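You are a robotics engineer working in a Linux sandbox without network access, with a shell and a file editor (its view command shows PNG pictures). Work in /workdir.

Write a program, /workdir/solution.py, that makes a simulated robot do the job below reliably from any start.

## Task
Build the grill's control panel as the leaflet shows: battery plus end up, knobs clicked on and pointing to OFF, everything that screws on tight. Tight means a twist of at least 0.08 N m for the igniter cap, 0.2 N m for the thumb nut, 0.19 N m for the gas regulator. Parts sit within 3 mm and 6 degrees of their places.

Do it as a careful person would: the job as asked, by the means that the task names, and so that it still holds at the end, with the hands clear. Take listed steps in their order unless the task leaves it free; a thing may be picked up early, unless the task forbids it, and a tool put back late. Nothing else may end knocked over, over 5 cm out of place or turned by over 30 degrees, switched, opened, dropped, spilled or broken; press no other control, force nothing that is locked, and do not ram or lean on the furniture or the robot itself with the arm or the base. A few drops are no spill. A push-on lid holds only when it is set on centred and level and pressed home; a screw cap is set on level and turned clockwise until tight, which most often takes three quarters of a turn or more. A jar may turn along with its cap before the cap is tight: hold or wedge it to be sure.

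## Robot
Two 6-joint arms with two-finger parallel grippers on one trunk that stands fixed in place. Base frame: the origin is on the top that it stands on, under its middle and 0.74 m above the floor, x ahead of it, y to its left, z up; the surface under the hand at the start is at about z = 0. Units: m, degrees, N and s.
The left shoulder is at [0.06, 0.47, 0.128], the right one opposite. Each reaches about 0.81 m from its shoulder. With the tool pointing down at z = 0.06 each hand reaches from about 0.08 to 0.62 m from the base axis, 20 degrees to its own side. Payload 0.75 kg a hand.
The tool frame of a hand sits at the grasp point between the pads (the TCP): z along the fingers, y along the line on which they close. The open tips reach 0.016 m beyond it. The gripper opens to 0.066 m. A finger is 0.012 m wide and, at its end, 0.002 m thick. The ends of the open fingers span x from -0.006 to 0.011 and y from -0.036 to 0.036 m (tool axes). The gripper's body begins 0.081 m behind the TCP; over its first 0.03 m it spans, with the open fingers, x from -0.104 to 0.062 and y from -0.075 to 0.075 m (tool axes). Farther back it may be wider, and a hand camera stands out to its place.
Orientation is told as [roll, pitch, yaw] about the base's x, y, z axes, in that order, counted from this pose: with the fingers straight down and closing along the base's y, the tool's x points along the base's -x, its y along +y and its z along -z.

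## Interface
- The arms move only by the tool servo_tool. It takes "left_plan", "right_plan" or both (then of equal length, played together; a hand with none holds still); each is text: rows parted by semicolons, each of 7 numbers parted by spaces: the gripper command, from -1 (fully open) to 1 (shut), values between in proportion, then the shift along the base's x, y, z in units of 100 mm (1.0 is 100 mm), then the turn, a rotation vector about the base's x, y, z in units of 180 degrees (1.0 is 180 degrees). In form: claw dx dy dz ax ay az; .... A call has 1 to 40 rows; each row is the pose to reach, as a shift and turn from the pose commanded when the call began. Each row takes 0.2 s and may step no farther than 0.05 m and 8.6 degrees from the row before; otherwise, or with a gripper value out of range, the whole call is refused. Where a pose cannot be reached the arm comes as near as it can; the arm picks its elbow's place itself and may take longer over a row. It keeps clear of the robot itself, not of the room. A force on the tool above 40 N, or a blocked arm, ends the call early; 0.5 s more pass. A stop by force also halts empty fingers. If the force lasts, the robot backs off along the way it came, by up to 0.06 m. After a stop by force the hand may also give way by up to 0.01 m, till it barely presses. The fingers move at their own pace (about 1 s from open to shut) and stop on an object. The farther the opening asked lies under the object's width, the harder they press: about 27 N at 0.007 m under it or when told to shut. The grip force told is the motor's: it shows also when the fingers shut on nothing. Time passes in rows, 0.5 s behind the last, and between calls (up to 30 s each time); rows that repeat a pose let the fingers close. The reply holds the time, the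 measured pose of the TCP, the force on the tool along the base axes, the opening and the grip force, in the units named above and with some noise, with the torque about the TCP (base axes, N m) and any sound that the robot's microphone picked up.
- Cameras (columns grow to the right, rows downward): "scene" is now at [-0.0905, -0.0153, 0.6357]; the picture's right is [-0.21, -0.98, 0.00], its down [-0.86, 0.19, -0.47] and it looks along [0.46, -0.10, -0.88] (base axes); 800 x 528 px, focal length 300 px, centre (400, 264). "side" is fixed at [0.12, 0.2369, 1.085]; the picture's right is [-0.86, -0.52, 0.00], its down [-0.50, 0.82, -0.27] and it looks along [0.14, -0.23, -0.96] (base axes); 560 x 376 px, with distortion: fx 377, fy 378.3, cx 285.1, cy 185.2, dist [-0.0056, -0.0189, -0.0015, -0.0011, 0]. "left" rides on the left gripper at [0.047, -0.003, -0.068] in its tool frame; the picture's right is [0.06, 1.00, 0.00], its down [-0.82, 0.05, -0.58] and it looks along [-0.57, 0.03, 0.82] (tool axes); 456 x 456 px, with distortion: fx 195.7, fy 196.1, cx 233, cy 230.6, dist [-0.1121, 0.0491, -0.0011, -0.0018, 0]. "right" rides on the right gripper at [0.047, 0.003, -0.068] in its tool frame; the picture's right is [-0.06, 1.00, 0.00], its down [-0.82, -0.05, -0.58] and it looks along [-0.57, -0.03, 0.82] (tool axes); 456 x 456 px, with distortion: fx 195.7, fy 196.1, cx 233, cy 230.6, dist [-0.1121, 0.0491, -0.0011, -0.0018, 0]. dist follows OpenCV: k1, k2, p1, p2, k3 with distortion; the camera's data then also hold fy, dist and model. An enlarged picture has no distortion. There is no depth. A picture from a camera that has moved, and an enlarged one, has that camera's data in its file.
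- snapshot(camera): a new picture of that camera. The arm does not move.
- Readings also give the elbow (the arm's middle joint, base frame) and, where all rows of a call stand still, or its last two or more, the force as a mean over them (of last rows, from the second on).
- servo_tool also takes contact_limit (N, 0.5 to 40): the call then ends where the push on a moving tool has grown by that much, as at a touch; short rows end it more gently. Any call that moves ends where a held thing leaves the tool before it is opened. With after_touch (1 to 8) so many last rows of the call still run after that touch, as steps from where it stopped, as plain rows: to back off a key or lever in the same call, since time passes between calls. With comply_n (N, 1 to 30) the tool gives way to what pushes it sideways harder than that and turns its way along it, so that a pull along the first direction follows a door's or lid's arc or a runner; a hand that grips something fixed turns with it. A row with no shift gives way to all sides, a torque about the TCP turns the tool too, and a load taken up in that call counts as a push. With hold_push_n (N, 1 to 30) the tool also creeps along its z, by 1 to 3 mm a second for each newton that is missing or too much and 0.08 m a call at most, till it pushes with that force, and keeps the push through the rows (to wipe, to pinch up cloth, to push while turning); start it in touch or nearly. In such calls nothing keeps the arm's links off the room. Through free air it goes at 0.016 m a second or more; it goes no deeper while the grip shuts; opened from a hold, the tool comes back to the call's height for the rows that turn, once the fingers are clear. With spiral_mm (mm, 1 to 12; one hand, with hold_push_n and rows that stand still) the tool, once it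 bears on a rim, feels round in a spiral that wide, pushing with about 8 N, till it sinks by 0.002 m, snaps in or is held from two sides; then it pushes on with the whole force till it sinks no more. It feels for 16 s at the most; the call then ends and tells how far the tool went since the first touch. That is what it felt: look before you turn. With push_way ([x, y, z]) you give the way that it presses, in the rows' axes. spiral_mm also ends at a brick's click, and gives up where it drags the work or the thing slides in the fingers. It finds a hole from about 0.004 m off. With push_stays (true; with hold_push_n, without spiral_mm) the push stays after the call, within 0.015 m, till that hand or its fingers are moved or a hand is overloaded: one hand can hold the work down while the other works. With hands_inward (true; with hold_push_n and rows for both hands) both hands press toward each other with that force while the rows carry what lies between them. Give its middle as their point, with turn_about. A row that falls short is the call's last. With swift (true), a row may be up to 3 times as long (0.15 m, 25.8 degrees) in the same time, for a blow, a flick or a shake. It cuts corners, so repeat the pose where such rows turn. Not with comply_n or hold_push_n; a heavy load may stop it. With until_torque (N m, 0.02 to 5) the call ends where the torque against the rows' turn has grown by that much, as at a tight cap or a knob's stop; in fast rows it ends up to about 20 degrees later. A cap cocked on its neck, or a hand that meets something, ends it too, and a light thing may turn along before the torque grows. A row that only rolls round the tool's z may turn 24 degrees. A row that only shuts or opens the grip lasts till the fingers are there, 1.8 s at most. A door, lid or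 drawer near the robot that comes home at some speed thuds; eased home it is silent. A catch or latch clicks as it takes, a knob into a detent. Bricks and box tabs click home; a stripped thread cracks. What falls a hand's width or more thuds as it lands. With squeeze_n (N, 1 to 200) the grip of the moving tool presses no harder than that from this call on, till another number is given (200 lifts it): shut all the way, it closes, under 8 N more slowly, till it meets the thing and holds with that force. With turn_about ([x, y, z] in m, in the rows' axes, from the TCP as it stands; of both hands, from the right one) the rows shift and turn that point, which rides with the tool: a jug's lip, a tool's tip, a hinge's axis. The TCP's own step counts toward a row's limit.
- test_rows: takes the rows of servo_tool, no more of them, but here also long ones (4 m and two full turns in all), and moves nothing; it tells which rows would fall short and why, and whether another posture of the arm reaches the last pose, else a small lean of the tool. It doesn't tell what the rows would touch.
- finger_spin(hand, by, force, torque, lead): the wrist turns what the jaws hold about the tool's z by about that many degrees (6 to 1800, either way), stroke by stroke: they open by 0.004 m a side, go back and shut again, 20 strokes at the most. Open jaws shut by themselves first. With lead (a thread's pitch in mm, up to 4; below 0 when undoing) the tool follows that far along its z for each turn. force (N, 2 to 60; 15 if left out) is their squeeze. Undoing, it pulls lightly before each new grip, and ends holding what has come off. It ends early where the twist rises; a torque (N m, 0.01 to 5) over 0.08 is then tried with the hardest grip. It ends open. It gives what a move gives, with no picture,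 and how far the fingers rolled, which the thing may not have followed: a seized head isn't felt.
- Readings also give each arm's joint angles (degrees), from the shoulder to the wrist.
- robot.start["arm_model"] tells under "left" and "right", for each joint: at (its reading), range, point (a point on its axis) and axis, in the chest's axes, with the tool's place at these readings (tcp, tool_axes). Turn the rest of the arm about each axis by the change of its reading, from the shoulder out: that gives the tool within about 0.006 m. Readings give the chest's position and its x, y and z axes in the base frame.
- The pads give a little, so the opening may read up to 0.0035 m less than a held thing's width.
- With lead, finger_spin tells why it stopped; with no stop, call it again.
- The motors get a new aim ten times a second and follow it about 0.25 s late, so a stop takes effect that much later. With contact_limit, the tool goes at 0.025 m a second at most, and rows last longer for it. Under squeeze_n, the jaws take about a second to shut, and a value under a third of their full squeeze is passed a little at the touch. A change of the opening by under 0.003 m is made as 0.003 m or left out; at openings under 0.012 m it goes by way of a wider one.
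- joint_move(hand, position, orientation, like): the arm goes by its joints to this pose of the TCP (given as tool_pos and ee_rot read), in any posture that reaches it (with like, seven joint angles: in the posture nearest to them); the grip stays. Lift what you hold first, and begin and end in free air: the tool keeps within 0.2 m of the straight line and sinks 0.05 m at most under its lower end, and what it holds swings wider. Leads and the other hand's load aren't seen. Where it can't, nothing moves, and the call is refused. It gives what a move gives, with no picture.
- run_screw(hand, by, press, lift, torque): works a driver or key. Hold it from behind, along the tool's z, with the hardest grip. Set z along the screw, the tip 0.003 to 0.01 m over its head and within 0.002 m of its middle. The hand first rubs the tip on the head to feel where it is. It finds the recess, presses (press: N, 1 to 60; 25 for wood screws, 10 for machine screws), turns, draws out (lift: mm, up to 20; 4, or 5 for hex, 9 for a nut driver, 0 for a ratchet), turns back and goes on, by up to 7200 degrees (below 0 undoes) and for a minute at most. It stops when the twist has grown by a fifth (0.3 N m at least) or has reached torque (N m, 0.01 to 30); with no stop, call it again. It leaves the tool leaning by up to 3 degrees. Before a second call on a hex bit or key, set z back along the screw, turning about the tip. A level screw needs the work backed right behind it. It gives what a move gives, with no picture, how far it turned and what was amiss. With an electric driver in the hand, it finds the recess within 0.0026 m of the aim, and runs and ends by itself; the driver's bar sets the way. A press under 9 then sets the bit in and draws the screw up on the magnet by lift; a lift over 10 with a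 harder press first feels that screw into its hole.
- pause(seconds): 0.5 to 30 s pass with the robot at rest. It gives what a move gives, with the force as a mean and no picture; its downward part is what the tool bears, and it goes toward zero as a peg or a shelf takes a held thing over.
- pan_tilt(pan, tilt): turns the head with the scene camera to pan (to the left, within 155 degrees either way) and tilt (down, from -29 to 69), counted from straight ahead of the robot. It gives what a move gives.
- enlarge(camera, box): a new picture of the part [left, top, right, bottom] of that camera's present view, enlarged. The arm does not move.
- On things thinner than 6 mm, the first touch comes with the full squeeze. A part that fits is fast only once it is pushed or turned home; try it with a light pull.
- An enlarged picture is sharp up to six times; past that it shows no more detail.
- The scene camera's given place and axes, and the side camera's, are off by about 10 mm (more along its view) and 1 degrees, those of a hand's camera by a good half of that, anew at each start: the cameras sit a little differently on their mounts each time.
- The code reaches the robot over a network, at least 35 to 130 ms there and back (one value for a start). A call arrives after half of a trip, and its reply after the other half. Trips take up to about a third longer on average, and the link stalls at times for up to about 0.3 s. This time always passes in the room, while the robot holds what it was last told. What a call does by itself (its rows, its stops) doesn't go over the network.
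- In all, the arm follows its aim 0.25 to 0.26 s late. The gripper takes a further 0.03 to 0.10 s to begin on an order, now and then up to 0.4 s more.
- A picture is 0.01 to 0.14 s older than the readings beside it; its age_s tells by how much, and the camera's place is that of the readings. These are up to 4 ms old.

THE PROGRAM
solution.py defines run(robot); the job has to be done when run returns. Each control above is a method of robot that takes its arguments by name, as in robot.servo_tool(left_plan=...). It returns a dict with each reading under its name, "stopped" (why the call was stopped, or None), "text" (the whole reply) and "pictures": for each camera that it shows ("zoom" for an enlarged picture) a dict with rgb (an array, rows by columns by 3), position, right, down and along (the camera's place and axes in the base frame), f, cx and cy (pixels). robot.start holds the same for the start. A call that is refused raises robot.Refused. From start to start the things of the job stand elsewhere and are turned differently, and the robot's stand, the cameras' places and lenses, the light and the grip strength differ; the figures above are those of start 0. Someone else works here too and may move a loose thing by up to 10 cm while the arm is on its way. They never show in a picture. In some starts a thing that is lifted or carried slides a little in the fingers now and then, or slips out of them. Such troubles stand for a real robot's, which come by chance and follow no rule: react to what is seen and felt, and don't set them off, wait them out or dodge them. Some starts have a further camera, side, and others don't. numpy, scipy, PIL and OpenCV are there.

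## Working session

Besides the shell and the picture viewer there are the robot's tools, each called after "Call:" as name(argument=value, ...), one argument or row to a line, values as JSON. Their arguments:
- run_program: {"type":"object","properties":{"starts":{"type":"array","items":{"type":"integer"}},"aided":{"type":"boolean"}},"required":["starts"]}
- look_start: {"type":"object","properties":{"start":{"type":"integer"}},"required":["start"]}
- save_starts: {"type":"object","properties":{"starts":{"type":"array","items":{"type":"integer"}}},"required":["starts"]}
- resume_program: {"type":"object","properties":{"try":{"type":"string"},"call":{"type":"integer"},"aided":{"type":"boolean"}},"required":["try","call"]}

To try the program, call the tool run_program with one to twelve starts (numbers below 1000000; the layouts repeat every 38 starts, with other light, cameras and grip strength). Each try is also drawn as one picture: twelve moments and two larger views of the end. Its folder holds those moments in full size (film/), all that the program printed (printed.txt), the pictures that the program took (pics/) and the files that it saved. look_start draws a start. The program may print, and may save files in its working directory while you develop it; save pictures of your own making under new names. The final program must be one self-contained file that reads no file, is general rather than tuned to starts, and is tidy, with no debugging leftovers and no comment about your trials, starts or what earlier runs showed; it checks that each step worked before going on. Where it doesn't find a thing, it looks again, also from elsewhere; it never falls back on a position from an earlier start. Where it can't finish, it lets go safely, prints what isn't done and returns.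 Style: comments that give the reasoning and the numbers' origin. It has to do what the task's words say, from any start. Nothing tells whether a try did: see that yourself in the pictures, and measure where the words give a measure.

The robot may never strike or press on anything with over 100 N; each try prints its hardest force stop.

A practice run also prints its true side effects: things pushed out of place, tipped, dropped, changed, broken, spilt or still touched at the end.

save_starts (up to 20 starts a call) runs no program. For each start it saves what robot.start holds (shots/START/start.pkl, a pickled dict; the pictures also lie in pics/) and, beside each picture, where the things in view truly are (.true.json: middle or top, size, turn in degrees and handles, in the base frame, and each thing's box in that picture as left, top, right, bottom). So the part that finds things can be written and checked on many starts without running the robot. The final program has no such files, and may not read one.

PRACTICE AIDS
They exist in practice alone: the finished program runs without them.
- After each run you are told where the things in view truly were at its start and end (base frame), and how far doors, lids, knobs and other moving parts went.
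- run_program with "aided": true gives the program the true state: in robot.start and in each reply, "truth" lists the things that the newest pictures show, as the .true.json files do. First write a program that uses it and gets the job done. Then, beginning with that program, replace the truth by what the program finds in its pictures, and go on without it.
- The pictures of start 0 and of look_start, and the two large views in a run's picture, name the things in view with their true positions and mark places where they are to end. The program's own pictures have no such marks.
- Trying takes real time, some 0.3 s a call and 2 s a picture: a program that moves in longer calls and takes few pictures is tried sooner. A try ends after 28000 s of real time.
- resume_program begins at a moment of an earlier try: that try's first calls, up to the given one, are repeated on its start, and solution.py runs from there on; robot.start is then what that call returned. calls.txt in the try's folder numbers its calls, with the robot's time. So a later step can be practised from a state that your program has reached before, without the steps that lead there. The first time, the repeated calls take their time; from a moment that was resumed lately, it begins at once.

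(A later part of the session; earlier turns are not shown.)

```bash
cd /workdir && cat src/p3_arm.py src/p4_bench.py
```

```text
# ---------------------------------------------------------------------------------------------
# The arms
# ---------------------------------------------------------------------------------------------

# Link lengths and the forward set of the elbow, from the joints' places in robot.start["arm_model"].
UPPER_ARM, FOREARM, WRIST_TO_TCP, ELBOW_SET = 305.94, 300.0, 200.0, 11.31
FINGERS_DOWN = np.diag([-1.0, 1.0, -1.0])
OPEN = 66.0
GIVE = np.array([0, 0.29, 0.215, 0, 0.26, 0])       # degrees that the joints yield to one N m, as measured


def hand_pose(at, yaw, tilt=0.0):
    """The fingers pointing down, or tilted about the line on which they close."""
    return pose(at, euler("ZY", (yaw, tilt)) @ FINGERS_DOWN)


def camera_of(picture):
    u, _, v = np.linalg.svd(np.array([picture[key] for key in ("right", "down", "along")], float).T)
    return pose(1000 * np.asarray(picture["position"]), u @ v)


def enlarge(robot, name, lens, camera, points, border):
    """An enlarged picture that just holds the points, for a camera at the given pose."""
    p = carry(inv(camera), points)
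    flat = np.clip(p[:, :2] / np.maximum(p[:, 2:], 1.0), -1.6, 1.6)
    k1, k2 = lens.get("dist", (0.0, 0.0))[:2]
    r2 = np.square(flat).sum(1, keepdims=True)
    pixels = flat * (1 + k1 * r2 + k2 * r2 * r2) * lens["f"] + (lens["cx"], lens["cy"])
    size = np.array(lens["rgb"].shape[1::-1], float)
    low, high = np.clip(pixels.min(0), 0, size), np.clip(pixels.max(0), 0, size)
    half = size / 2 * np.clip(((high - low) / size).max() + border, 1 / 6, 1)
    middle = np.clip((low + high) / 2, half, size - half)
    box = [int(round(edge)) for edge in (*(middle - half), *(middle + half))]
    return robot.enlarge(camera=name, box=box)["pictures"]["zoom"]


class Arm:
    """One arm. It is steered in joint angles, since both of its faults are the joints':
    each lags behind its command by its friction, and each reads off by a fixed angle."""

    def __init__(self, robot, side):
        self.robot, self.side = robot, side
        start = robot.start
        self.shoulder = 1000 * (np.array(start["chest position"]) + start["arm_model"][side]["point"][1])
        # The waist meets the robot's body at 77 degrees inward and 65 outward (test_rows tells);
        # at 30 the elbow is 8 mm from full stretch. The other limits are those of arm_model.
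        inward = -1 if side == "left" else 1
        waist = sorted((76.5 * inward, -64.0 * inward))
        self.low = np.array([waist[0], -104, 30, -175, 12, -172], float)
        self.high = np.array([waist[1], 70, 178, 175, 126, 172], float)
        self.error = np.zeros(6)                # true angle minus reading
        self.claw = -1.0
        self.pace = 1.0                         # the share of its full speed that it goes at
        self.refused = []                       # poses that the robot would not take
        self.clicked = False                    # whether a click was heard since this was last reset
        self.take(start)
        self.lag = self.slack(self.read)[0]     # command minus reading
        self.lens = start["pictures"][side]
        self.told_mount = inv(self.place(self.read)) @ camera_of(self.lens)
        self.mount = self.told_mount
        # At rest the arm points a little outward, where it hides nothing from the head's camera.
        self.rest = hand_pose((self.shoulder + (256, -45 * inward, 0)) * (1, 1, 0) + 260 * Z, -10 * inward)

    # Kinematics. Both work on one pose or on a stack of them.

    def place(self, q):
        """The tool's pose for joint angles."""
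        q = np.asarray(q, float)
        fore = euler("ZY", np.stack([q[..., 0], q[..., 1] + q[..., 2]], -1))
        upper = euler("ZY", np.stack([q[..., 0], q[..., 1] + ELBOW_SET], -1))
        T = np.zeros(q.shape[:-1] + (4, 4))
        T[..., :3, :3], T[..., 3, 3] = fore @ euler("ZYZ", q[..., 3:]), 1
        T[..., :3, 3] = (self.shoulder + UPPER_ARM * upper[..., 2] + FOREARM * fore[..., 2]
                         + WRIST_TO_TCP * T[..., :3, 2])
        return T

    def joints(self, T):
        """Joint angles for a tool pose; out of reach, the elbow comes out straight."""
        wrist = T[..., :3, 3] - WRIST_TO_TCP * T[..., :3, 2] - self.shoulder
        bend = np.arccos(np.clip(((wrist ** 2).sum(-1) - UPPER_ARM ** 2 - FOREARM ** 2)
                                 / (2 * UPPER_ARM * FOREARM), -1, 1))
        waist = np.arctan2(wrist[..., 1], wrist[..., 0])
        lean = (np.arctan2(np.hypot(wrist[..., 0], wrist[..., 1]), wrist[..., 2])
                - np.arctan2(FOREARM * np.sin(bend), UPPER_ARM + FOREARM * np.cos(bend)))
        R = np.swapaxes(euler("ZY", np.degrees(np.stack([waist, lean + bend], -1))), -1, -2) @ T[..., :3, :3]
        q = [waist, lean, bend, np.arctan2(R[..., 1, 2], R[..., 0, 2]),
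             np.arccos(np.clip(R[..., 2, 2], -1, 1)), np.arctan2(R[..., 2, 1], -R[..., 2, 0])]
        return np.degrees(np.stack(q, -1)) + (0, -ELBOW_SET, ELBOW_SET, 0, 0, 0)

    @staticmethod
    def slack(q):
        """Command minus reading that the arm's weight causes at each joint, and how far friction lets
        it vary either way. Both grow with the links' lever; the factors are fitted to measured moves."""
        upper, fore, hand = (np.sin(np.radians(a)) for a in
                             (q[..., 1] + ELBOW_SET, q[..., 1] + q[..., 2], q[..., 1] + q[..., 2] + q[..., 4]))
        shoulder, elbow, none = upper + 0.52 * fore + 0.31 * hand, fore + 0.43 * hand, 0 * hand
        sag = -np.stack([none, 0.94 * shoulder, 0.5 * elbow, none, 0.26 * hand, none], -1)
        return sag, np.array([0.06, 0.22, 0.2, 0.1, 0.12, 0.14]) + np.abs(sag) * (0, 0.4, 0.2, 0, 0, 0)

    def readings_for(self, T):
        return self.joints(T) - self.error

    @property
    def tool(self):
        """Where the tool truly is, as far as is known."""
        return self.place(self.read + self.error)

    def take(self, reply):
        """Takes in the readings of a reply."""
        turn = euler("xyz", reply[self.side + "_ee_rot"]) @ FINGERS_DOWN
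        self.read = self.joints(pose(1000 * np.array(reply[self.side + "_tool_pos"]), turn))
        self.width = 1000 * reply[self.side + "_width"]
        self.squeeze = reply[self.side + "_finger_force"]
        self.clicked |= "snap" in str(reply.get("heard"))
        self.reply = reply

    def leeway(self, T, joints=slice(6)):
        """The degrees left to the nearest joint limit, for one pose or a stack."""
        q = self.readings_for(T)
        # Rolled toward the forearm, the hand's bracket takes up about 20 degrees of the wrist's bend.
        bracket = 106 + np.maximum(0, 150 - np.abs(q[..., 5])) - q[..., 4]
        return np.minimum(np.minimum(q - self.low, self.high - q)[..., joints].min(-1), bracket)

    def base_room(self, T):
        """The robot keeps the fingers about 132 mm and their rail 155 mm from the waist's axis (test_rows
        tells, give or take 20 mm by direction). This is what one pose, or a stack, leaves beyond that."""
        points = np.array([(0, y * half, z, 1) for half, z in ((44, 0), (35, -95)) for y in (-1, 0, 1)]).T
        distances = np.linalg.norm((T @ points)[..., :2, :] - self.shoulder[:2, None], axis=-2)
        return (distances - np.repeat((132, 155), 3)).min(-1)

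    def can_take(self, T):
        """Asks the robot whether it would bring the tool down to a pose, and notes it if not."""
        above = self.within_reach(shifted(T, Z * 100))
        path = np.vstack([self.sweep(self.tool, above), self.line(above, T)])
        rows = self.place(path[np.linspace(0, len(path) - 1, 30).astype(int)])
        reply = self.robot.test_rows(**self.plan(rows, unwound=True))
        if any("fall short" in key and "30" in str(value).split("(")[0] for key, value in reply.items()):
            self.refused.append(T)
            return False
        return True

    def within_reach(self, T, spare=2.0):
        """Pose T, leaning out about the TCP no more than the joints need to have some degrees to spare.
        The waist and the hand's roll gain nothing by that, so they don't count."""
        if self.leeway(T, slice(1, 5)) > spare:
            return T
        outward = unit((T[:3, 3] - self.shoulder) * (1, 1, 0))
        turns = Rotation.from_rotvec(np.outer(np.arange(0, 40, 0.5), np.cross(outward, Z)), degrees=True)
        leaning = np.tile(T, (len(turns), 1, 1))
        leaning[:, :3, :3] = turns.as_matrix() @ T[:3, :3]
        leeway = self.leeway(leaning, slice(1, 5))
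        return leaning[np.argmax(leeway >= min(spare, leeway.max() - 1))]

    # Motion

    def plan(self, aims, unwound=False):
        """The aims as rows. test_rows goes straight from one rotation vector to the next, so for it they
        have to be unwound: past half a turn they run on, rather than jump to the other side."""
        steps = np.array([gap(self.place(self.read + self.lag), aim) for aim in aims])
        for before, turn in zip(steps[:, 3:], steps[1:, 3:]) if unwound else ():
            turn[:] = min(turn, turn - 360 * unit(turn), key=lambda each: length(each - before))
        rows = [(self.claw, *step) for step in steps / np.repeat((100, 180), 3)]
        return {self.side + "_plan": ";".join(" ".join(f"{value:.5f}" for value in row) for row in rows)}

    def send(self, aims, **options):
        """Commands the tool through the aims, one to a row. False if the robot ended that early."""
        for first in range(0, len(aims), 40):
            rows = aims[first:first + 40]
            self.take(self.robot.servo_tool(**self.plan(rows), **options))
            self.lag = wrap(self.joints(rows[-1]) - self.read)
            if self.reply["stopped"] or any("out of reach" in key for key in self.reply):
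                self.lag = np.zeros(6)
                return False
        return True

    def follow(self, path, stride=45.0, turn=8.0, pressing=False, **options):
        """Runs along finely spaced joint readings, each command led by the joint's play."""
        sag, play = self.slack(path)
        leads = [np.clip(self.lag - sag[0], -play[0], play[0])]
        for step, limit in zip(np.diff(np.vstack([self.read, path]), axis=0), play):
            leads.append(np.clip(leads[-1] + 4 * step, -limit, limit))
        lags = sag + leads[1:]
        aims = self.place(np.vstack([self.read + self.lag, path + lags]))
        moves = np.array([gap(a, b) for a, b in zip(aims, aims[1:])])
        # Near full stretch the effort of lifting reads as a large force: with the panel, rows of 14 mm pass 40 N.
        stride = np.minimum(stride, self.pace * np.clip(1.6 * (path[:, 2] - 38), 6, 45))
        # A row goes a stride or a turn at most; the first and the last are short, so nothing jerks.
        cost = np.r_[0, np.cumsum(np.maximum(np.linalg.norm(moves[:, :3], axis=1) / stride,
                                             np.linalg.norm(moves[:, 3:], axis=1) / turn))]
        total = cost[-1]
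        marks = [*np.linspace(0.5, total - 0.5, int(total) + 1), total - 0.12] if total > 1 else [0.8 * total]
        rows = []
        for at in np.interp([*marks, total], cost, np.arange(len(cost))):
            index = min(int(at), len(moves) - 1)
            rows.append(moved(aims[index], moves[index] * (at - index)))
        done = self.send(rows, **options)
        if done and not pressing:
            self.lag = lags[-1]
        if "force" in str(self.reply["stopped"]):
            self.pace = max(self.pace / 2, 0.4)
        return done

    def line(self, A, B):
        """Joint readings along the straight way between two poses."""
        step = gap(A, B)
        count = int(max(length(step[:3]) / 4, length(step[3:]) / 1.5)) + 1
        return self.readings_for(np.array([moved(A, step * (k + 1) / count) for k in range(count)]))

    def sweep(self, A, B):
        """The way by the joints, which keeps inside their limits, levelled where the reach allows."""
        start, goal = self.readings_for(A), self.readings_for(B)
        share = np.linspace(0, 1, int(np.abs(goal - start).max()) + 3)[1:]
        path = start + share[:, None] * (goal - start)
        poses = self.place(path + self.error)
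        poses[:, 2, 3] = A[2, 3] + share * (B[2, 3] - A[2, 3])
        least = min(self.leeway(A), self.leeway(B), 6) - 1
        return self.readings_for(poses) if self.leeway(poses).min() > least else path

    def run(self, path, **options):
        """Like follow, but anything short of the whole way is a setback."""
        if not self.follow(path, **options):
            if not self.reply["stopped"]:
                self.refused.append(self.place(path[-1] + self.error))
            raise Setback(f"the {self.side} arm fell short: {self.reply['stopped'] or 'out of reach'}")

    def go(self, T, within=None, **options):
        """Moves in a straight line; with a tolerance, corrects until the readings agree."""
        self.run(self.line(self.tool, T), **options)
        for _ in range(4 if within else 0):
            miss = gap(self.tool, T)
            if length(miss[:2]) < within and abs(miss[2]) < 1.5 * within and length(miss[3:]) < within:
                break
            self.run(self.line(self.tool, T))

    def roll(self, to, turn=22.0, **options):
        """Rolls the hand about its own axis to a reading of the last joint. False if it stopped before."""
        command = self.read + self.lag
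        rolls = np.linspace(command[5], to, int(abs(to - command[5]) / turn) + 2)[1:]
        return self.send([self.place(np.r_[command[:5], roll]) for roll in rolls], **options)

    def settle(self, T):
        """Comes down to a pose from a little farther up, so that the joints end leaning on their friction
        the way they would go on. A degree at the shoulder and at the elbow is more than their play."""
        goal = self.readings_for(T)
        above = goal + (0, -1, -1, 0, 2, 0)
        up = self.line(self.tool, self.place(above + self.error))
        self.run(np.vstack([up, np.linspace(above, goal, 8)]), stride=5)

    def push(self, force):
        """Presses straight down, by the command at which the soft joints give just that force."""
        sinks = np.array([-gap(self.tool, self.place(self.read + self.error + step))[2] for step in np.eye(6)])
        sag, play = self.slack(self.read)
        lag = sag + (GIVE > 0) * np.sign(sinks) * play + GIVE * force * np.degrees(sinks) / 1000
        self.send(self.place(self.read + np.linspace(self.lag, lag, 7)[[1, 2, 3, 4, 5, 6, 6]]))

    def relax(self):
        """Takes the command back to where the arm is, so that it no longer presses."""
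        self.follow(self.read[None])

    def grip(self, width):
        self.claw, lag = float(np.clip(1 - 2 * width / OPEN, -1, 1)), self.lag
        self.send([self.place(self.read + lag)])
        self.lag = lag

    # The hand's camera

    def look(self, points, border=0.1):
        picture = enlarge(self.robot, self.side, self.lens, self.tool @ self.mount, points, border)
        return View(picture, self.tool @ self.mount, self.side)

    def body(self):
        """The room that the whole arm takes up, in the base frame."""
        shape = Shape().add(hand_shape(round(self.width)), self.tool).add(fingers_shape(round(self.width)), self.tool)
        elbow = self.shoulder + UPPER_ARM * euler("ZY", (self.read[0], self.read[1]))[:, 2]
        for ends in ((self.shoulder, elbow), (elbow, carry(self.tool, Z * -WRIST_TO_TCP))):
            shape.block(np.vstack([end + corners(*[(-28, 28)] * 3) for end in ends]))
        return shape

    def fingers(self):
        """The fingers as something that hides what is behind them."""
        return fingers_shape(round(self.width)), self.tool, 1.5

    def find_camera(self):
        """Finds how the camera truly sits on the hand, from where the fingers show at three openings."""
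        views, shapes = [], []
        for width in (33, 50, OPEN):
            self.grip(width)
            views.append(self.look(carry(self.tool, corners((-10, 15), (-45, 45), (-25, 16))), border=0.05))
            views[-1].camera = self.told_mount
            shapes.append(fingers_shape(self.width))
        fits = []
        for ahead in (0, -10, 10, -20, 20):
            T = locate(shapes[0], [pose(self.told_mount[:3, 2] * ahead)], views[0], 20, (8, 8, 8, 0.6, 0.6, 0.6)).T
            fits.append(fit(shapes, T, views, (8, 8, 8, 0.6, 0.6, 0.6), expected=pose()))
        best = max(fits, key=lambda each: each.support)
        if best.support < 0.7:
            raise Setback(f"the {self.side} camera does not show its fingers clearly")
        self.mount = inv(best.T) @ self.told_mount


class Head:
    """The scene camera."""

    def __init__(self, robot):
        self.robot = robot
        self.lens = robot.start["pictures"]["scene"]
        self.told = camera_of(self.lens)
        self.mount = pose()         # the true pose of the camera within the one that is told

    def look(self, points, border=0.02):
        """An enlarged picture of the points; the head turns to them if they are out of its view."""
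        camera = self.told @ self.mount
        p = carry(inv(camera), points)
        if (np.abs(p[:, :2]) * self.lens["f"] > 0.92 * p[:, 2:] * (self.lens["cx"], self.lens["cy"])).any():
            x, y, z = np.mean(points, axis=0) - camera[:3, 3]
            self.robot.pan_tilt(pan=float(np.degrees(np.arctan2(y, x))),
                                tilt=float(min(np.degrees(np.arctan2(-z, np.hypot(x, y))), 68)))
            camera = camera_of(self.robot.snapshot(camera="scene")["pictures"]["scene"]) @ self.mount
        picture = enlarge(self.robot, "scene", self.lens, camera, points, border)
        self.told = camera_of(picture)
        return View(picture, self.told @ self.mount)

    def find_camera(self, view, shape, known, seen):
        """Finds how the camera truly sits, from a thing at a known pose that a view showed at another."""
        from_camera = Shape().add(shape, inv(view.camera) @ known)
        found = fit(from_camera, seen @ inv(known) @ view.camera, [view], (10, 10, 10, 1, 1, 1), expected=view.camera)
        self.mount = self.mount @ inv(found.T) @ view.camera


# ---------------------------------------------------------------------------------------------
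# The bench: where the manifold is, and how far the arms and cameras are off
# ---------------------------------------------------------------------------------------------

TABLE = corners((-30, 640), (-640, 640), [0])       # as much of the top as the arms can reach

# How far each joint may read off: these make up the 2 to 6 degrees that the tool is said to be off.
JOINT_SPREAD = np.array([1.0, 0.7, 0.8, 2.2, 1.5, 3.0])


class Bench:
    def __init__(self, robot):
        self.robot = robot
        self.arms = [Arm(robot, side) for side in ("left", "right")]
        self.head = Head(robot)
        self.random = np.random.default_rng(0)
        self.manifold = self.leaflet = None
        self.loose = []                     # things on the table
        self.mounted = []                   # things on the manifold, with poses in its frame
        self.work = MANIFOLD                # the manifold with all that is on it

    def scenery(self, but=None):
        """Everything that stands about, as (shape, pose)."""
        return [(self.work, self.manifold), (LEAFLET, self.leaflet), (ROBOT, pose())] + [
            (thing.kind.shape, thing.T) for thing in self.loose if thing is not but]

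    def spot_manifold(self):
        """Finds the manifold, however it is turned: between the arms, or else anywhere on the table."""
        for area, xs, ys in ((corners((150, 520), (-380, 420), [0]), [330], (-120, 20, 160)),
                             (TABLE, (200, 330, 460), range(-300, 301, 150))):
            guesses = [pose((x, y, 0), Z * yaw) for x in xs for y in ys for yaw in range(0, 360, 3)]
            rough = locate(self.work, guesses, self.head.look(area), 130, (20, 20, 10, 1, 1, 5), tries=5)
            view = self.head.look(carry(rough.T, MANIFOLD.bounds(25)))
            found = locate(self.work, [spun(rough.T, yaw) for yaw in (-2, 0, 2)], view, 25, (20, 20, 10, 1, 1, 5))
            if found.support > 0.45:
                break
        else:
            raise Setback("the manifold is not to be seen")
        # The camera's height is off, the table's is not: slide the manifold along the line of sight onto it.
        self.manifold = pose(view.at_height(view.project(found.T[:3, 3]), 0), Z * yaw_of(found.T))
        return view, found.T

    def check_manifold(self):
        """Looks whether the manifold still stands where it stood, and follows it if not."""
        view = self.head.look(carry(self.manifold, self.work.bounds(40)))
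        found = locate(self.work, [self.manifold], view, 6, (5, 5, 1, 0.2, 0.2, 1))
        if found.support < 0.5:
            self.spot_manifold()
        elif np.abs(gap(self.manifold, found.T)[[0, 1, 5]] * (1, 1, 3)).max() > 3:
            self.manifold = pose(found.T[:3, 3] * (1, 1, 0), Z * yaw_of(found.T))

    def spot_leaflet(self):
        """Finds the leaflet, which stands behind the manifold. Its grid of pictures also fits
        one column aside, though only in part, so many places are tried."""
        view = self.head.look(carry(self.manifold, corners((-340, 340), (150, 450), (0, 270))))
        for xs, ys, turn in ((120, (200, 240, 280), 12), (240, (160, 220, 280, 340), 30)):
            guesses = [self.manifold @ pose((x, y, 0), Z * yaw)
                       for x in range(-xs, xs + 1, 40) for y in ys for yaw in range(-turn, turn + 1, 2)]
            found = locate(LEAFLET, guesses, view, 40, (20, 20, 3, 1, 1, 4), tries=12)
            if found.support > 0.7:
                break
        self.leaflet = found.T

    def viewpoints(self, arm):
        """Four poses well above the manifold that see much of it and differ in every joint."""
        along = carry(self.manifold, corners(np.linspace(-200, 200, 11), [0], [30]))
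        chosen = []
        for wanted in [(0, 0, 190), (75, 20, 150), (-75, -10, 150), (0, -20, 140)]:
            roll, tilt, height = wanted
            options = []
            for x, y in itertools.product(range(-180, 181, 45), range(-120, 61, 30)):
                at = carry(self.manifold, (x, y, height))
                T = hand_pose(at, roll + yaw_of(self.manifold) + 90, tilt)
                if arm.leeway(T) > 8 and length((at - arm.shoulder)[:2]) > 260:
                    p = carry(inv(T @ arm.mount), along)
                    u, v = p[:, 0] / p[:, 2], p[:, 1] / p[:, 2]
                    seen = (p[:, 2] > 0) & (np.abs(u) < 0.9) & (v > -0.9) & ((v < -0.2) | (np.abs(u) < 0.3))
                    options.append(((seen / p[:, 2]).sum(), T))
            chosen += [max(options, key=lambda each: each[0])[1]] if options else []
        return chosen

    def calibrate(self):
        """Solves for both arms' joint errors and the manifold's place, from its pose in several pictures."""
        for arm in self.arms:
            arm.run(arm.sweep(arm.tool, arm.rest))
            arm.find_camera()
        head_view, in_head_view = self.spot_manifold()
        spotted, sights = self.manifold, []
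        spread = np.r_[JOINT_SPREAD, JOINT_SPREAD, 15, 15, 1.5]
        state, covariance = np.zeros(15), np.diag(spread ** 2)

        def manifold_at(x):
            return moved(spotted, np.r_[x[12:14], 0, 0, 0, x[14]])

        def camera_at(x, k, read):
            return self.arms[k].place(read + x[6 * k:6 * k + 6]) @ self.arms[k].mount

        def misses(x):
            # A sight is good to about 1 mm and a third of a degree.
            return np.concatenate([x / spread] + [
                gap(manifold_at(x) @ near, camera_at(x, k, read) @ seen @ near) * np.repeat((1, 3), 3)
                for k, read, seen, near in sights])

        for k, arm in enumerate(self.arms):
            count = len(sights)
            for T in self.viewpoints(arm):
                arm.run(arm.sweep(arm.tool, T))
                view = arm.look(carry(self.manifold, MANIFOLD.bounds(10)))
                guesses = [view.camera @ inv(camera_at(x, k, arm.read)) @ manifold_at(x)
                           for x in self.random.multivariate_normal(state, covariance, 40)]
                found = locate(MANIFOLD, guesses, view, 30, (15, 15, 15, 5, 5, 5), [arm.fingers()], tries=4)
                if found.support < 0.55:
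                    continue
                near = pose((np.clip(carry(inv(found.T), view.camera[:3, 3])[0], -150, 150), 0, 30))
                sights.append((k, arm.read, inv(view.camera) @ found.T, near))
                solved = least_squares(misses, state, loss="soft_l1", f_scale=2)
                state, covariance = solved.x, np.linalg.inv(solved.jac.T @ solved.jac)
                self.manifold = manifold_at(state)
                self.arms[0].error, self.arms[1].error = state[:6], state[6:12]
            arm.run(arm.sweep(arm.tool, arm.rest))
            if len(sights) < count + 2:
                raise Setback(f"the {arm.side} camera does not show the manifold clearly")
        self.head.find_camera(head_view, MANIFOLD, self.manifold, in_head_view)
```

```bash
cd /workdir && cat src/p5_survey.py src/p6_plan.py
```

```text
# ---------------------------------------------------------------------------------------------
# Finding the loose things
# ---------------------------------------------------------------------------------------------

# The ranges of View.tint for each paint, counted from the table's tint, as measured on the parts.
PAINTS = {"brass": ((0.3, 0.1, -9), (9, 9, 9)), "red": ((0.15, -9, -9), (9, -0.2, 9)),
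          "blue": ((-9, -0.25, -9), (-0.38, 0.02, 0)), "green": ((-0.6, 0.05, -9), (0.2, 9, -0.2)),
          "black": ((-0.45, -0.13, -9), (0.15, 0.07, -0.5)), "white": ((-0.5, -0.17, -0.35), (0, 0.05, 9)),
          "steel": ((-0.5, -0.13, -0.9), (0.15, 0.06, 9)), "wood": ((0.2, -0.06, -1.3), (1.0, 0.17, 9))}


def paint_match(view, shape, T, wood, others=()):
    """How well the colours in the picture agree with the shape's (0 to 1); each paint counts alike."""
    points, normals = shape.faces[:, :3], shape.faces[:, 3:]
    index = np.flatnonzero((unit(carry(inv(T), view.camera[:3, 3]) - points) * normals).sum(1) > 0.3)
    index = index[view.unhidden(shape, T, points[index], others)]
    u, v = np.round(view.project(carry(T, points[index]))).astype(int).T
    tint, paint = view.tint[v, u] - wood, np.array(shape.paint)[index]
    shares = [in_paint(tint[paint == name], name).mean() for name in PAINTS if (paint == name).sum() >= 4]
    return float(np.mean(shares)) if shares else 0.0


def in_paint(tint, name):
    low, high = PAINTS[name]
    return ((tint > low) & (tint < high)).all(-1)


def table_mask(view):
    u, v = np.meshgrid(*map(np.arange, view.size))
    ground = view.at_height(np.dstack([u, v]), 0)
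    ahead = (ground - view.camera[:3, 3]) @ view.camera[:3, 2] > 0
    return ahead & ((ground > TABLE.min(0)) & (ground < TABLE.max(0)))[..., :2].all(-1)


def blobs(view, wood, covered, least, keen):
    """Patches of the table, largest first, that are not wood and that nothing known covers."""
    tint = (view.tint - wood) * keen
    odd = ((np.abs(tint[..., 0]) > 0.15) | (np.abs(tint[..., 1]) > 0.09) | (tint[..., 2] < -0.85)) & ~covered
    scale = view.f / length(view.at_height(view.size / 2, 0) - view.camera[:3, 3])
    # The gaps between the planks are under 3 mm wide.
    odd = cv2.morphologyEx(odd.astype(np.uint8), cv2.MORPH_OPEN, np.ones((int(3 * scale) + 2,) * 2))
    count, labels, stats, _ = cv2.connectedComponentsWithStats(odd)
    order = 1 + np.argsort(-stats[1:, cv2.CC_STAT_AREA])
    return [labels == k for k in order if stats[k, cv2.CC_STAT_AREA] > least * scale ** 2]


def likeness(view, blob, shape, found, wood, others):
    """How well a fit explains a blob, from 0 to 1: by its edges, its colours and its extent."""
    covers = (view.silhouette(shape, found.T, 1.5) & blob).sum() / blob.sum()
    return found.support * paint_match(view, shape, found.T, wood, others) * covers ** 0.3


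def identify(view, blob, wood, others):
    """The upright thing that best explains a blob, with its likeness."""
    pixels = np.argwhere(blob)[:, ::-1]
    ground = view.at_height(pixels, 10)
    axis = np.linalg.eigh(np.cov(ground[:, :2].T))[1][:, 1]
    long = np.ptp(ground[:, :2] @ axis) > 170
    results = []
    for kind in [PANEL] if long else [each for each in LEAFLET_ORDER + [STAND] if each is not PANEL]:
        at = view.at_height(pixels.mean(0), kind.height / 2) * (1, 1, 0)
        if long:
            turns = [np.degrees(np.arctan2(axis[1], axis[0])) + np.arange(-6, 7, 2) + end for end in (0, 180)]
        else:
            turns = np.array_split(np.arange(0, kind.period or 1, 15), max(1, kind.period // 90))
        for yaws in turns:
            found = locate(kind.shape, [pose(at, Z * yaw) for yaw in yaws], view, 12 + kind.radius / 3,
                           (10, 10, 1.5, 0.7, 0.7, 10), others, tries=1)
            results.append((likeness(view, blob, kind.shape, found, wood, others), Thing(kind, found.T)))
    return max(results, key=lambda each: each[0])


def merit(view, kind, found, wood, others):
    """Compares fits in one picture: each edge found speaks for a pose, each one missed against it.
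    On the table, the parts lie flat, on their sides or (the knob) at 120 degrees."""
    natural = Thing(kind, found.T).raised or min(abs(tilt_of(found.T) - tilt) for tilt in (0, 90, 120, 180)) < 6
    return ((2 * found.support - 1) * np.sqrt(found.count * paint_match(view, kind.shape, found.T, wood, others))
            * (1 if natural else 0.75))


def recognise(kind, at, view, reach, wood, others, raised=False):
    """The best fit of a part whose middle is within reach of a point, however it lies:
    on the table, or if it is raised, at about that point's height."""
    fits = []
    for tilt in range(0, 181, 15):
        flat = tilt % 180 == 0
        guesses = [pose(at * (1, 1, 0), Z * yaw) @ kind.lying(euler("YZ", (tilt, spin)))
                   for spin in range(0, 1 if flat else kind.period or 1, 45)
                   for yaw in range(0, kind.period or 1 if flat else 360, 15)]
        guesses = [shifted(T, raised * (at - carry(T, Z * kind.height / 2))) for T in guesses]
        found = sorted((search(kind.shape, T, view, reach) for T in guesses), key=lambda each: -each[0])
        give = 0.7 if flat else 4
        spread = (10, 10, 5 if raised else 1.5, give, give, 10)
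        fits += [fit(kind.shape, T, [view], spread, others, (22, 15, 10, 7, 5, 3, 2))
                 for _, T in found[:6 if tilt % 30 == 0 else 3]]
    fits = sorted(fits, key=lambda each: -each.support)[:15]
    return max(fits, key=lambda each: merit(view, kind, each, wood, others))


class Survey:
    """Takes stock of the table: each patch that nothing known explains is looked at closely."""

    def __init__(self, bench):
        self.bench = bench
        self.woods = {}

    def missing(self):
        """The kinds of which fewer are known than the leaflet asks for."""
        known = [thing.kind for thing in self.bench.loose + self.bench.mounted]
        return [kind for kind in LEAFLET_ORDER if known.count(kind) < len(kind.seats)]

    def covered(self, view):
        """Pixels that are off the table or show something known."""
        shapes = self.bench.scenery() + [(arm.body(), pose()) for arm in self.bench.arms]
        return ~table_mask(view) | np.any([view.silhouette(shape, T, 5) for shape, T in shapes], axis=0)

    def wood(self, view):
        """The table's tint in a picture or, if little of it shows there, as the same camera last saw it."""
        bare = ~self.covered(view)
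        if bare.mean() > 0.1 or view.name not in self.woods:
            self.woods[view.name] = np.median(view.tint[bare if bare.any() else ~bare], axis=0)
        return self.woods[view.name]

    def others(self, but=None):
        """All that may hide a part from a camera, as (shape, pose, margin)."""
        return [arm.fingers() for arm in self.bench.arms] + [(shape, T, 1) for shape, T in self.bench.scenery(but)]

    def admit(self, thing):
        """Takes a thing into the list, unless one is known at its place."""
        new = all(length(thing.middle - other.middle) > 12 for other in self.bench.loose)
        self.bench.loose += [thing] * new
        return new

    def scan(self, look, view, wood, least, keen=1):
        """Takes in what stands upright in a picture; returns a close picture and a blob of each other patch."""
        done, riddles = np.zeros(view.rgb.shape[:2], bool), []
        for _ in range(25):
            left = blobs(view, wood, self.covered(view) | done, least, keen)
            if not left:
                break
            ground = view.at_height(np.argwhere(left[0])[:, ::-1], 10)
            close = look(corners(*zip(ground.min(0) - 35, ground.max(0) + 35)))
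            u, v = np.clip(close.project(ground), 0, close.size - 1).astype(int).T
            found = blobs(close, wood, self.covered(close), 40, keen)
            blob = max(found, key=lambda each: each[v, u].sum(), default=None)
            if blob is not None and blob[v, u].any():
                # Parts that stand reach a likeness of 0.65 and more, fallen ones 0.45 at most.
                score, thing = identify(close, blob, wood, self.others())
                if score < (0.6 if thing.kind.waist else 0.42):
                    riddles.append((close, blob))
                elif self.admit(thing) and (view.silhouette(thing.kind.shape, thing.T, 5) & left[0]).any():
                    continue
            done |= left[0]
        return riddles

    def solve(self, riddles, wood, tried):
        """Tries each missing part, lying any way, on the few thickest patches that have its colours.
        The thin ones are shadows along the edges of known things."""
        answers = []
        for kind in [each for each in self.missing() if each.waist]:
            patches = []
            for view, blob in riddles:
                painted = np.any([in_paint(view.tint - wood, name) for name in set(kind.shape.paint)], axis=0) & blob
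                if painted.sum() > 0.25 * blob.sum():
                    at = view.at_height(np.argwhere(painted)[:, ::-1].mean(0), 10)
                    pixel = length(at - view.camera[:3, 3]) / view.f
                    thickness = pixel * cv2.distanceTransform(blob.astype(np.uint8), cv2.DIST_L2, 3).max()
                    patches.append((thickness, at, view, blob))
            for _, at, view, blob in sorted(patches, key=lambda each: -each[0])[:6]:
                if all(other is not kind or length(at - there) > 6 for other, there in tried):
                    tried.append((kind, at))
                    found = recognise(kind, at, view, 20, wood, self.others())
                    answers.append((likeness(view, blob, kind.shape, found, wood, self.others()), Thing(kind, found.T)))
        for score, thing in sorted(answers, key=lambda each: -each[0]):
            if score > 0.45 and thing.kind in self.missing():
                self.admit(thing)

    def comb(self, look, views, wood):
        """Goes through pictures: again while parts are missing, since one may have run into another's
        patch, and then with keener eyes, since grey steel differs little from pale wood."""
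        tried = []
        for keen in (1, 1, 1.7, 1.7):
            known = len(self.bench.loose)
            self.solve([riddle for view in views for riddle in self.scan(look, view, wood, 70, keen)], wood, tried)
            if not self.missing() or keen > 1 and len(self.bench.loose) == known:
                break

    def run(self):
        """Looks over the whole table with the head's camera. Only parts that lie on the work are kept."""
        bench, head = self.bench, self.bench.head
        bench.loose = [thing for thing in bench.loose if thing.raised]
        wide = head.look(TABLE * (1, 0.8, 1))
        wood = self.wood(wide)
        # The panel is taken from the wide picture, where it lies whole; small things need closer ones.
        self.scan(head.look, wide, wood, 6000)
        tiles = itertools.product((-640, -320, 0, 320), (-30, 305))
        self.comb(head.look, [head.look(corners((x, x + 335), (y, y + 320), (0, 30)), 0) for y, x in tiles], wood)


# ---------------------------------------------------------------------------------------------
# Planning: which hand, which grip, and by which way
# ---------------------------------------------------------------------------------------------

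TRAVEL_HEIGHT = 115.0       # the finished work is under 100 mm high
RELAY = 60.0                # a grip that costs more is weighed against setting the part down between
TILTS = range(-45, 46, 5)
PAD, TIPS = (3, 0, 11), [(-2, 0, 16), (8, 0, 16)]       # the middle and the end of the pads, in the tool's frame

# The part is taken at pose start and brought to pose end, which is its seat if the plan is final.
Plan = collections.namedtuple("Plan", "cost grip start end final")
NO_PLAN = Plan(np.inf, None, None, None, False)


def cheapest(plans):
    return min(plans, key=lambda plan: plan.cost, default=NO_PLAN)


class Grip:
    """How a hand takes a part.
    G: the tool's pose in the part's frame; clear: the rise that takes the fingers off it."""

    def __init__(self, arm, G, width, clear, cost, spare=20):
        self.arm, self.G, self.width, self.clear, self.cost = arm, G, width, clear, cost
        self.opening = min(width + spare, OPEN)


def standing_grip(arm, kind, tilt, yaw, width, tip, cost=0):
    """One of a kind's grips on a part that stands, with the hand tilted to reach it."""
    turn = hand_pose((0, 0, 0), yaw, tilt)
    # The middle of the pads lies off the roll axis; a part that is to spin belongs on the axis.
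    pad = carry(turn, (1, 0, 11) if kind.torque and not tilt else PAD)
    G = shifted(turn, (-pad[0], -pad[1], tip - carry(turn, TIPS)[:, 2].min()))
    return Grip(arm, G, width, kind.height - tip + 8, cost + tilt ** 2 / 40)


def clearance(cloud, T, shapes):
    """How near the shapes, given in the frame T, come to the cloud's points."""
    least = 30.0
    for shape in shapes:
        box = carry(T, shape.bounds(least))
        near = np.all([(axis > low) & (axis < high) for axis, low, high in zip(cloud.T, box.min(0), box.max(0))], 0)
        if near.any():
            least = min(least, shape.distance(carry(inv(T), cloud[near])).min())
    return least


def lowest_point(T, shapes):
    return min(carry(T, np.vstack(shape.hulls))[:, 2].min() for shape in shapes)


def over_table(T, opening):
    """The room under the hand's body, less 5 mm for the arm's faults; none if the fingers would dig in."""
    heights = [carry(T, hull)[:, 2].min() for hull in hand_shape(round(opening)).hulls]
    return min(heights[4:]) - 5 if min(heights[:4]) > -1.5 else 0


def strain(arm, poses, rise):
    """A cost for working near the joints' limits, at the poses and on the way down to them."""
    leeway = np.minimum(arm.leeway(poses), arm.leeway(pose(Z * rise) @ poses))
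    room = arm.base_room(poses)
    cost = 60 / np.maximum(leeway, 2) + np.maximum(0, 12 - room) ** 2 / 15
    return np.where((leeway > 2) & (room > -20), cost, np.inf)


class Planner:
    """Costs have no unit; they are scaled so that a grip with the hand tilted by 20 degrees, one with
    6 degrees left to a joint's limit and one with 4 mm of room around the fingers each cost 10."""

    def __init__(self, bench):
        self.bench = bench

    def cloud(self, but=None):
        """Points all over everything that stands about."""
        return np.asfortranarray(np.vstack([carry(T, shape.cloud) for shape, T in self.bench.scenery(but)]))

    def landing(self, thing):
        """Where a thing that falls straight down first meets something."""
        cloud, shapes, T = self.cloud(but=thing), [thing.kind.shape], thing.T
        while lowest_point(T, shapes) > 2 and clearance(cloud, T, shapes) > 0:
            T = shifted(T, -2 * Z)
        return T

    def best_turn(self, grip, parts, rise, opening, cloud):
        """Of a part's like poses, the one at which the hand works with most ease: (cost, pose)."""
        tools = parts @ grip.G
        strains = strain(grip.arm, tools, rise)
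        hand = hand_shape(round(opening))
        best = np.inf, None
        for k in np.argsort(strains):
            if strains[k] >= best[0]:
                break
            if any(length(gap(tools[k], T) / (15, 15, 200, 3, 3, 3)) < 1 for T in grip.arm.refused):
                continue
            room = min(over_table(tools[k], opening),
                       *(clearance(cloud, shifted(tools[k], Z * up), [hand]) for up in (0, rise)))
            if room > 1 and strains[k] + 40 / room < best[0]:
                best = strains[k] + 40 / room, parts[k]
        return best

    def plan(self, thing, seat):
        """The next move for a part: to its seat if that can be done at once, else to a better place or pose."""
        cloud, tilt = self.cloud(but=thing), tilt_of(thing.T)
        best = self.mounting(thing, seat, cloud) if tilt < 30 or not thing.kind.waist else NO_PLAN
        if tilt > 8 or best.grip is None:
            best = cheapest([best, self.righting(thing, cloud)])
        return best if best.grip else self.righting(thing, cloud, rolls=(-36, -24, -12, 12, 24, 36))

    def mounting(self, thing, seat, cloud):
        """The cheapest plan for a part that stands: one grip to its seat, or the first of two."""
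        kind, starts, ends, plans = thing.kind, {}, {}, []
        grips = [(tilt, standing_grip(arm, kind, tilt, *way))
                 for tilt in TILTS for arm in self.bench.arms for way in kind.grips]
        for tilt, grip in sorted(grips, key=lambda each: each[1].cost):
            if cheapest(plans).cost < min(2 * grip.cost + 8, RELAY):
                break
            start = self.best_turn(grip, thing.T @ kind.turns, grip.clear, grip.opening, cloud)
            end = (np.inf, None) if kind.torque and tilt else self.best_turn(
                grip, self.bench.manifold @ seat @ kind.turns, kind.mouth + 10, grip.width + 10, cloud)
            plans.append(Plan(2 * grip.cost + start[0] + end[0], grip, start[1], end[1], True))
            for options, (cost, T) in ((starts, start), (ends, end)):
                if cost + grip.cost < options.get((grip.arm, tilt), [np.inf])[0]:
                    options[grip.arm, tilt] = cost + grip.cost, grip, T
        if cheapest(plans).cost > RELAY and starts and ends:
            plans += self.relays(kind, list(starts.values()), list(ends.values()), cloud)
        return cheapest(plan for plan in plans if np.isfinite(plan.cost))

    def free_spots(self, points, cloud):
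        """Poses all over the table (spots by turns), and the room that they leave around the given points."""
        floor = np.full((160, 280), 255, np.uint8)      # 5 mm cells
        origin = np.array([-50, -700])
        cells = np.round((cloud[cloud[:, 2] < TRAVEL_HEIGHT, :2] - origin) / 5).astype(int)
        floor[tuple(np.clip(cells, 0, np.array(floor.shape) - 1).T)] = 0
        free = 5 * cv2.distanceTransform(floor, cv2.DIST_L2, 5)
        spots = np.array([pose((x, y, 0)) for x in range(140, 541, 20) for y in range(-420, 421, 20)])
        spots = spots[:, None] @ np.array([pose(turn=Z * yaw) for yaw in ALL_ROUND])
        foot = points[::len(points) // 80 + 1, :2]
        cells = np.round((spots[..., :2, :2] @ foot.T + spots[..., :2, 3:] - origin[:, None]) / 5).astype(int)
        return spots, free[np.clip(cells[..., 0, :], 0, 159), np.clip(cells[..., 1, :], 0, 279)].min(-1)

    def relays(self, kind, starts, ends, cloud):
        """Plans that set the part down on a free place, from where another grip can mount it."""
        spots, room = self.free_spots(kind.shape.cloud, cloud)
        usable = room > 10
        if not usable.any():
            return []
        choices = []
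        for options in (starts, ends):
            costs = np.full((len(options), *usable.shape), np.inf)
            for row, (cost, grip, _) in zip(costs, options):
                row[usable] = cost + grip.cost + strain(grip.arm, spots[usable] @ grip.G, grip.clear)
            choices.append(costs if kind.period else costs.min(2, keepdims=True))
        bound = choices[0].min(0) + choices[1].min(0) + 400 / np.maximum(room if kind.period else room[:, :1], 1)
        plans = []
        for spot, yaw in zip(*np.unravel_index(np.argsort(bound, axis=None)[:40], bound.shape)):
            legs = []
            for options, costs in zip((starts, ends), choices):
                cost, grip, T = options[np.argmin(costs[:, spot, yaw])]
                ease, there = self.best_turn(grip, spots[spot, yaw] @ kind.turns, grip.clear, grip.opening, cloud)
                legs.append((cost + grip.cost + ease, grip, T, there))
            if np.isfinite(bound[spot, yaw]):
                plans.append(Plan(legs[0][0] + legs[1][0] + 400 / room[spot, yaw], *legs[0][1:], False))
        return plans

    def berth(self, kind, grip, R, cloud):
        """A free place to set a part down, turned like R but for its heading, where the hand can also
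        take it again: from above if it settles on its foot, else leaning toward its top. (cost, pose)."""
        T = kind.lying(R)
        spots, room = self.free_spots(carry(T, kind.shape.cloud), cloud)
        spots, room = spots[room > 10], room[room > 10]
        lean, heading = 45 * (tilt_of(T) > kind.steady + 10), np.degrees(np.arctan2(T[1, 2], T[0, 2]))
        again = [hand_pose(Z * 25, heading, lean), hand_pose(Z * 25, heading + 180, -lean)]
        costs = np.min([strain(grip.arm, spots @ tool, 50) for tool in again], axis=0) + 1500 / room
        order = np.argsort(costs + strain(grip.arm, spots @ T @ grip.G, grip.clear))
        options = [(np.inf, None)]
        for k in order[:30]:
            ease, there = self.best_turn(grip, (spots[k] @ T)[None], grip.clear, grip.opening, cloud)
            options.append((costs[k] + ease, there))
        return min(options, key=lambda each: each[0])

    def waist_grips(self, thing, rolls):
        """Grips square to a part's axis, however it lies:
        (G, spare opening, cost, lean, the level line to turn it about)."""
        kind, T = thing.kind, thing.T
        width, height = kind.waist
        axis, floor = T[:3, 2], carry(T, kind.skin)[:, 2].min()
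        heading = np.degrees(np.arctan2(axis[1], axis[0]))
        headings = ALL_ROUND if abs(axis[2]) > 0.99 else (heading, heading + 180)
        for heading, lean, roll, spare in itertools.product(headings, range(-60, 61, 3), rolls, (20, 9)):
            level = hand_pose((0, 0, 0), heading, lean)
            tool = pose(turn=axis * roll) @ level
            tool = shifted(tool, carry(T, Z * height) - carry(tool, PAD))
            # The pads are 10 mm wide, so they may sit up to 5 mm high to keep off the table.
            opening = min(width + spare, OPEN)
            lift = max(0, floor + 1.5 - carry(tool, np.vstack(hand_shape(round(opening)).hulls[:4]))[:, 2].min())
            if lift < 5 and over_table(shifted(tool, Z * lift), opening) > 1:
                cost = (lean ** 2 + 4 * roll ** 2) / 80 + 25 * (spare < 20)
                yield inv(T) @ shifted(tool, Z * lift), spare, cost, lean, level[:3, 1]

    def righting(self, thing, cloud, rolls=(0,)):
        """Takes a part by its waist, the hand leaning one way, and sets it down leaning the other way.
        That turns it by up to 90 degrees: onto its foot, or from its head onto its side."""
        kind, T, plans = thing.kind, thing.T, []
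        for G, spare, cost, lean, line in self.waist_grips(thing, rolls) if kind.waist else ():
            tilt = np.degrees(np.arctan2(np.cross(Z, T[:3, 2]) @ line, T[2, 2]))
            goals = [(share * kind.steady, 25 * share ** 2) for share in (-1, -0.5, 0, 0.5, 1)]
            goals += [(goal, 100 + 2 * (abs(goal) - 90)) for goal in (-96, -90, 90, 96) if abs(tilt) > 110]
            goals += [(tilt, 400)]      # merely carried to where it is easier to turn
            for goal, extra in goals:
                turn = wrap(goal - tilt)
                R = pose(turn=line * turn) @ T
                if abs(lean + turn) <= 60 and over_table(kind.lying(R) @ G, kind.waist[0] + 10) > 1:
                    clear = max(kind.height, 2 * kind.radius)
                    grips = [Grip(arm, G, kind.waist[0], clear, 0, spare) for arm in self.bench.arms]
                    plans += [Plan(cost + extra + (lean + turn) ** 2 / 80, grip, T, R, False) for grip in grips]
        taken = []
        for plan in sorted(plans, key=lambda each: each.cost):
            if plan.cost > cheapest(taken).cost + 20:
                break
            ease, _ = self.best_turn(plan.grip, T[None], plan.grip.clear, plan.grip.opening, cloud)
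            room = over_table(kind.lying(plan.end) @ plan.grip.G, kind.waist[0] + 10)
            taken.append(plan._replace(cost=plan.cost + ease + 40 / room))
        for plan in sorted(taken, key=lambda each: each.cost)[:8]:
            cost, there = self.berth(kind, plan.grip, plan.end, cloud) if np.isfinite(plan.cost) else (np.inf, None)
            if np.isfinite(cost):
                return plan._replace(cost=plan.cost + cost + RELAY, end=there)
        return NO_PLAN

    def rise(self, arm, T, shapes):
        """Poses from T straight up to the travel height. Near full stretch the joints' friction
        reads as a large force, so the arm is eased back from its limits on the way."""
        poses = [T]
        while lowest_point(poses[-1], shapes) < TRAVEL_HEIGHT:
            poses.append(arm.within_reach(shifted(T, Z * 4 * len(poses)), min(2 + 0.6 * len(poses), 10)))
        return poses

    def route(self, arm, start, goal, load=None, but=None):
        """Joint readings that lead up, over and down to the goal, clear of everything."""
        shapes = [hand_shape(round(arm.width))] + ([load] if load else [])
        up, down = self.rise(arm, start, shapes), self.rise(arm, goal, shapes)[::-1]
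        ends = arm.joints(np.array([up[-1], down[0]]))
        # Where the direct way is not clear, the hand turns over the open middle of its own side.
        inward = np.sign(-arm.shoulder[1])
        middle = [arm.place((45 * inward, 0, 90, 0, 90, roll)) for roll in ends[:, 5]]
        middle = [pose(T[:3, 3] * (1, 1, 0) + 220 * Z, T[:3, :3]) for T in middle]
        cloud, routes = self.cloud(but), []
        for vias in ([], middle[:1], middle[1:], middle):
            stops = [up[-1], *vias, down[0]]
            over = np.vstack([arm.sweep(a, b) for a, b in zip(stops, stops[1:])])
            poses = arm.place(over[::2] + arm.error)
            room = min(min(clearance(cloud, T, shapes), lowest_point(T, shapes) - 80) for T in poses)
            routes.append((room, over))
            if room > 14:
                break
        room, over = max(routes, key=lambda each: each[0])
        if room < 2:
            raise Setback(f"there is no clear way for the {arm.side} arm")
        return np.vstack([arm.readings_for(np.array(up)), over, arm.readings_for(np.array(down))])
```

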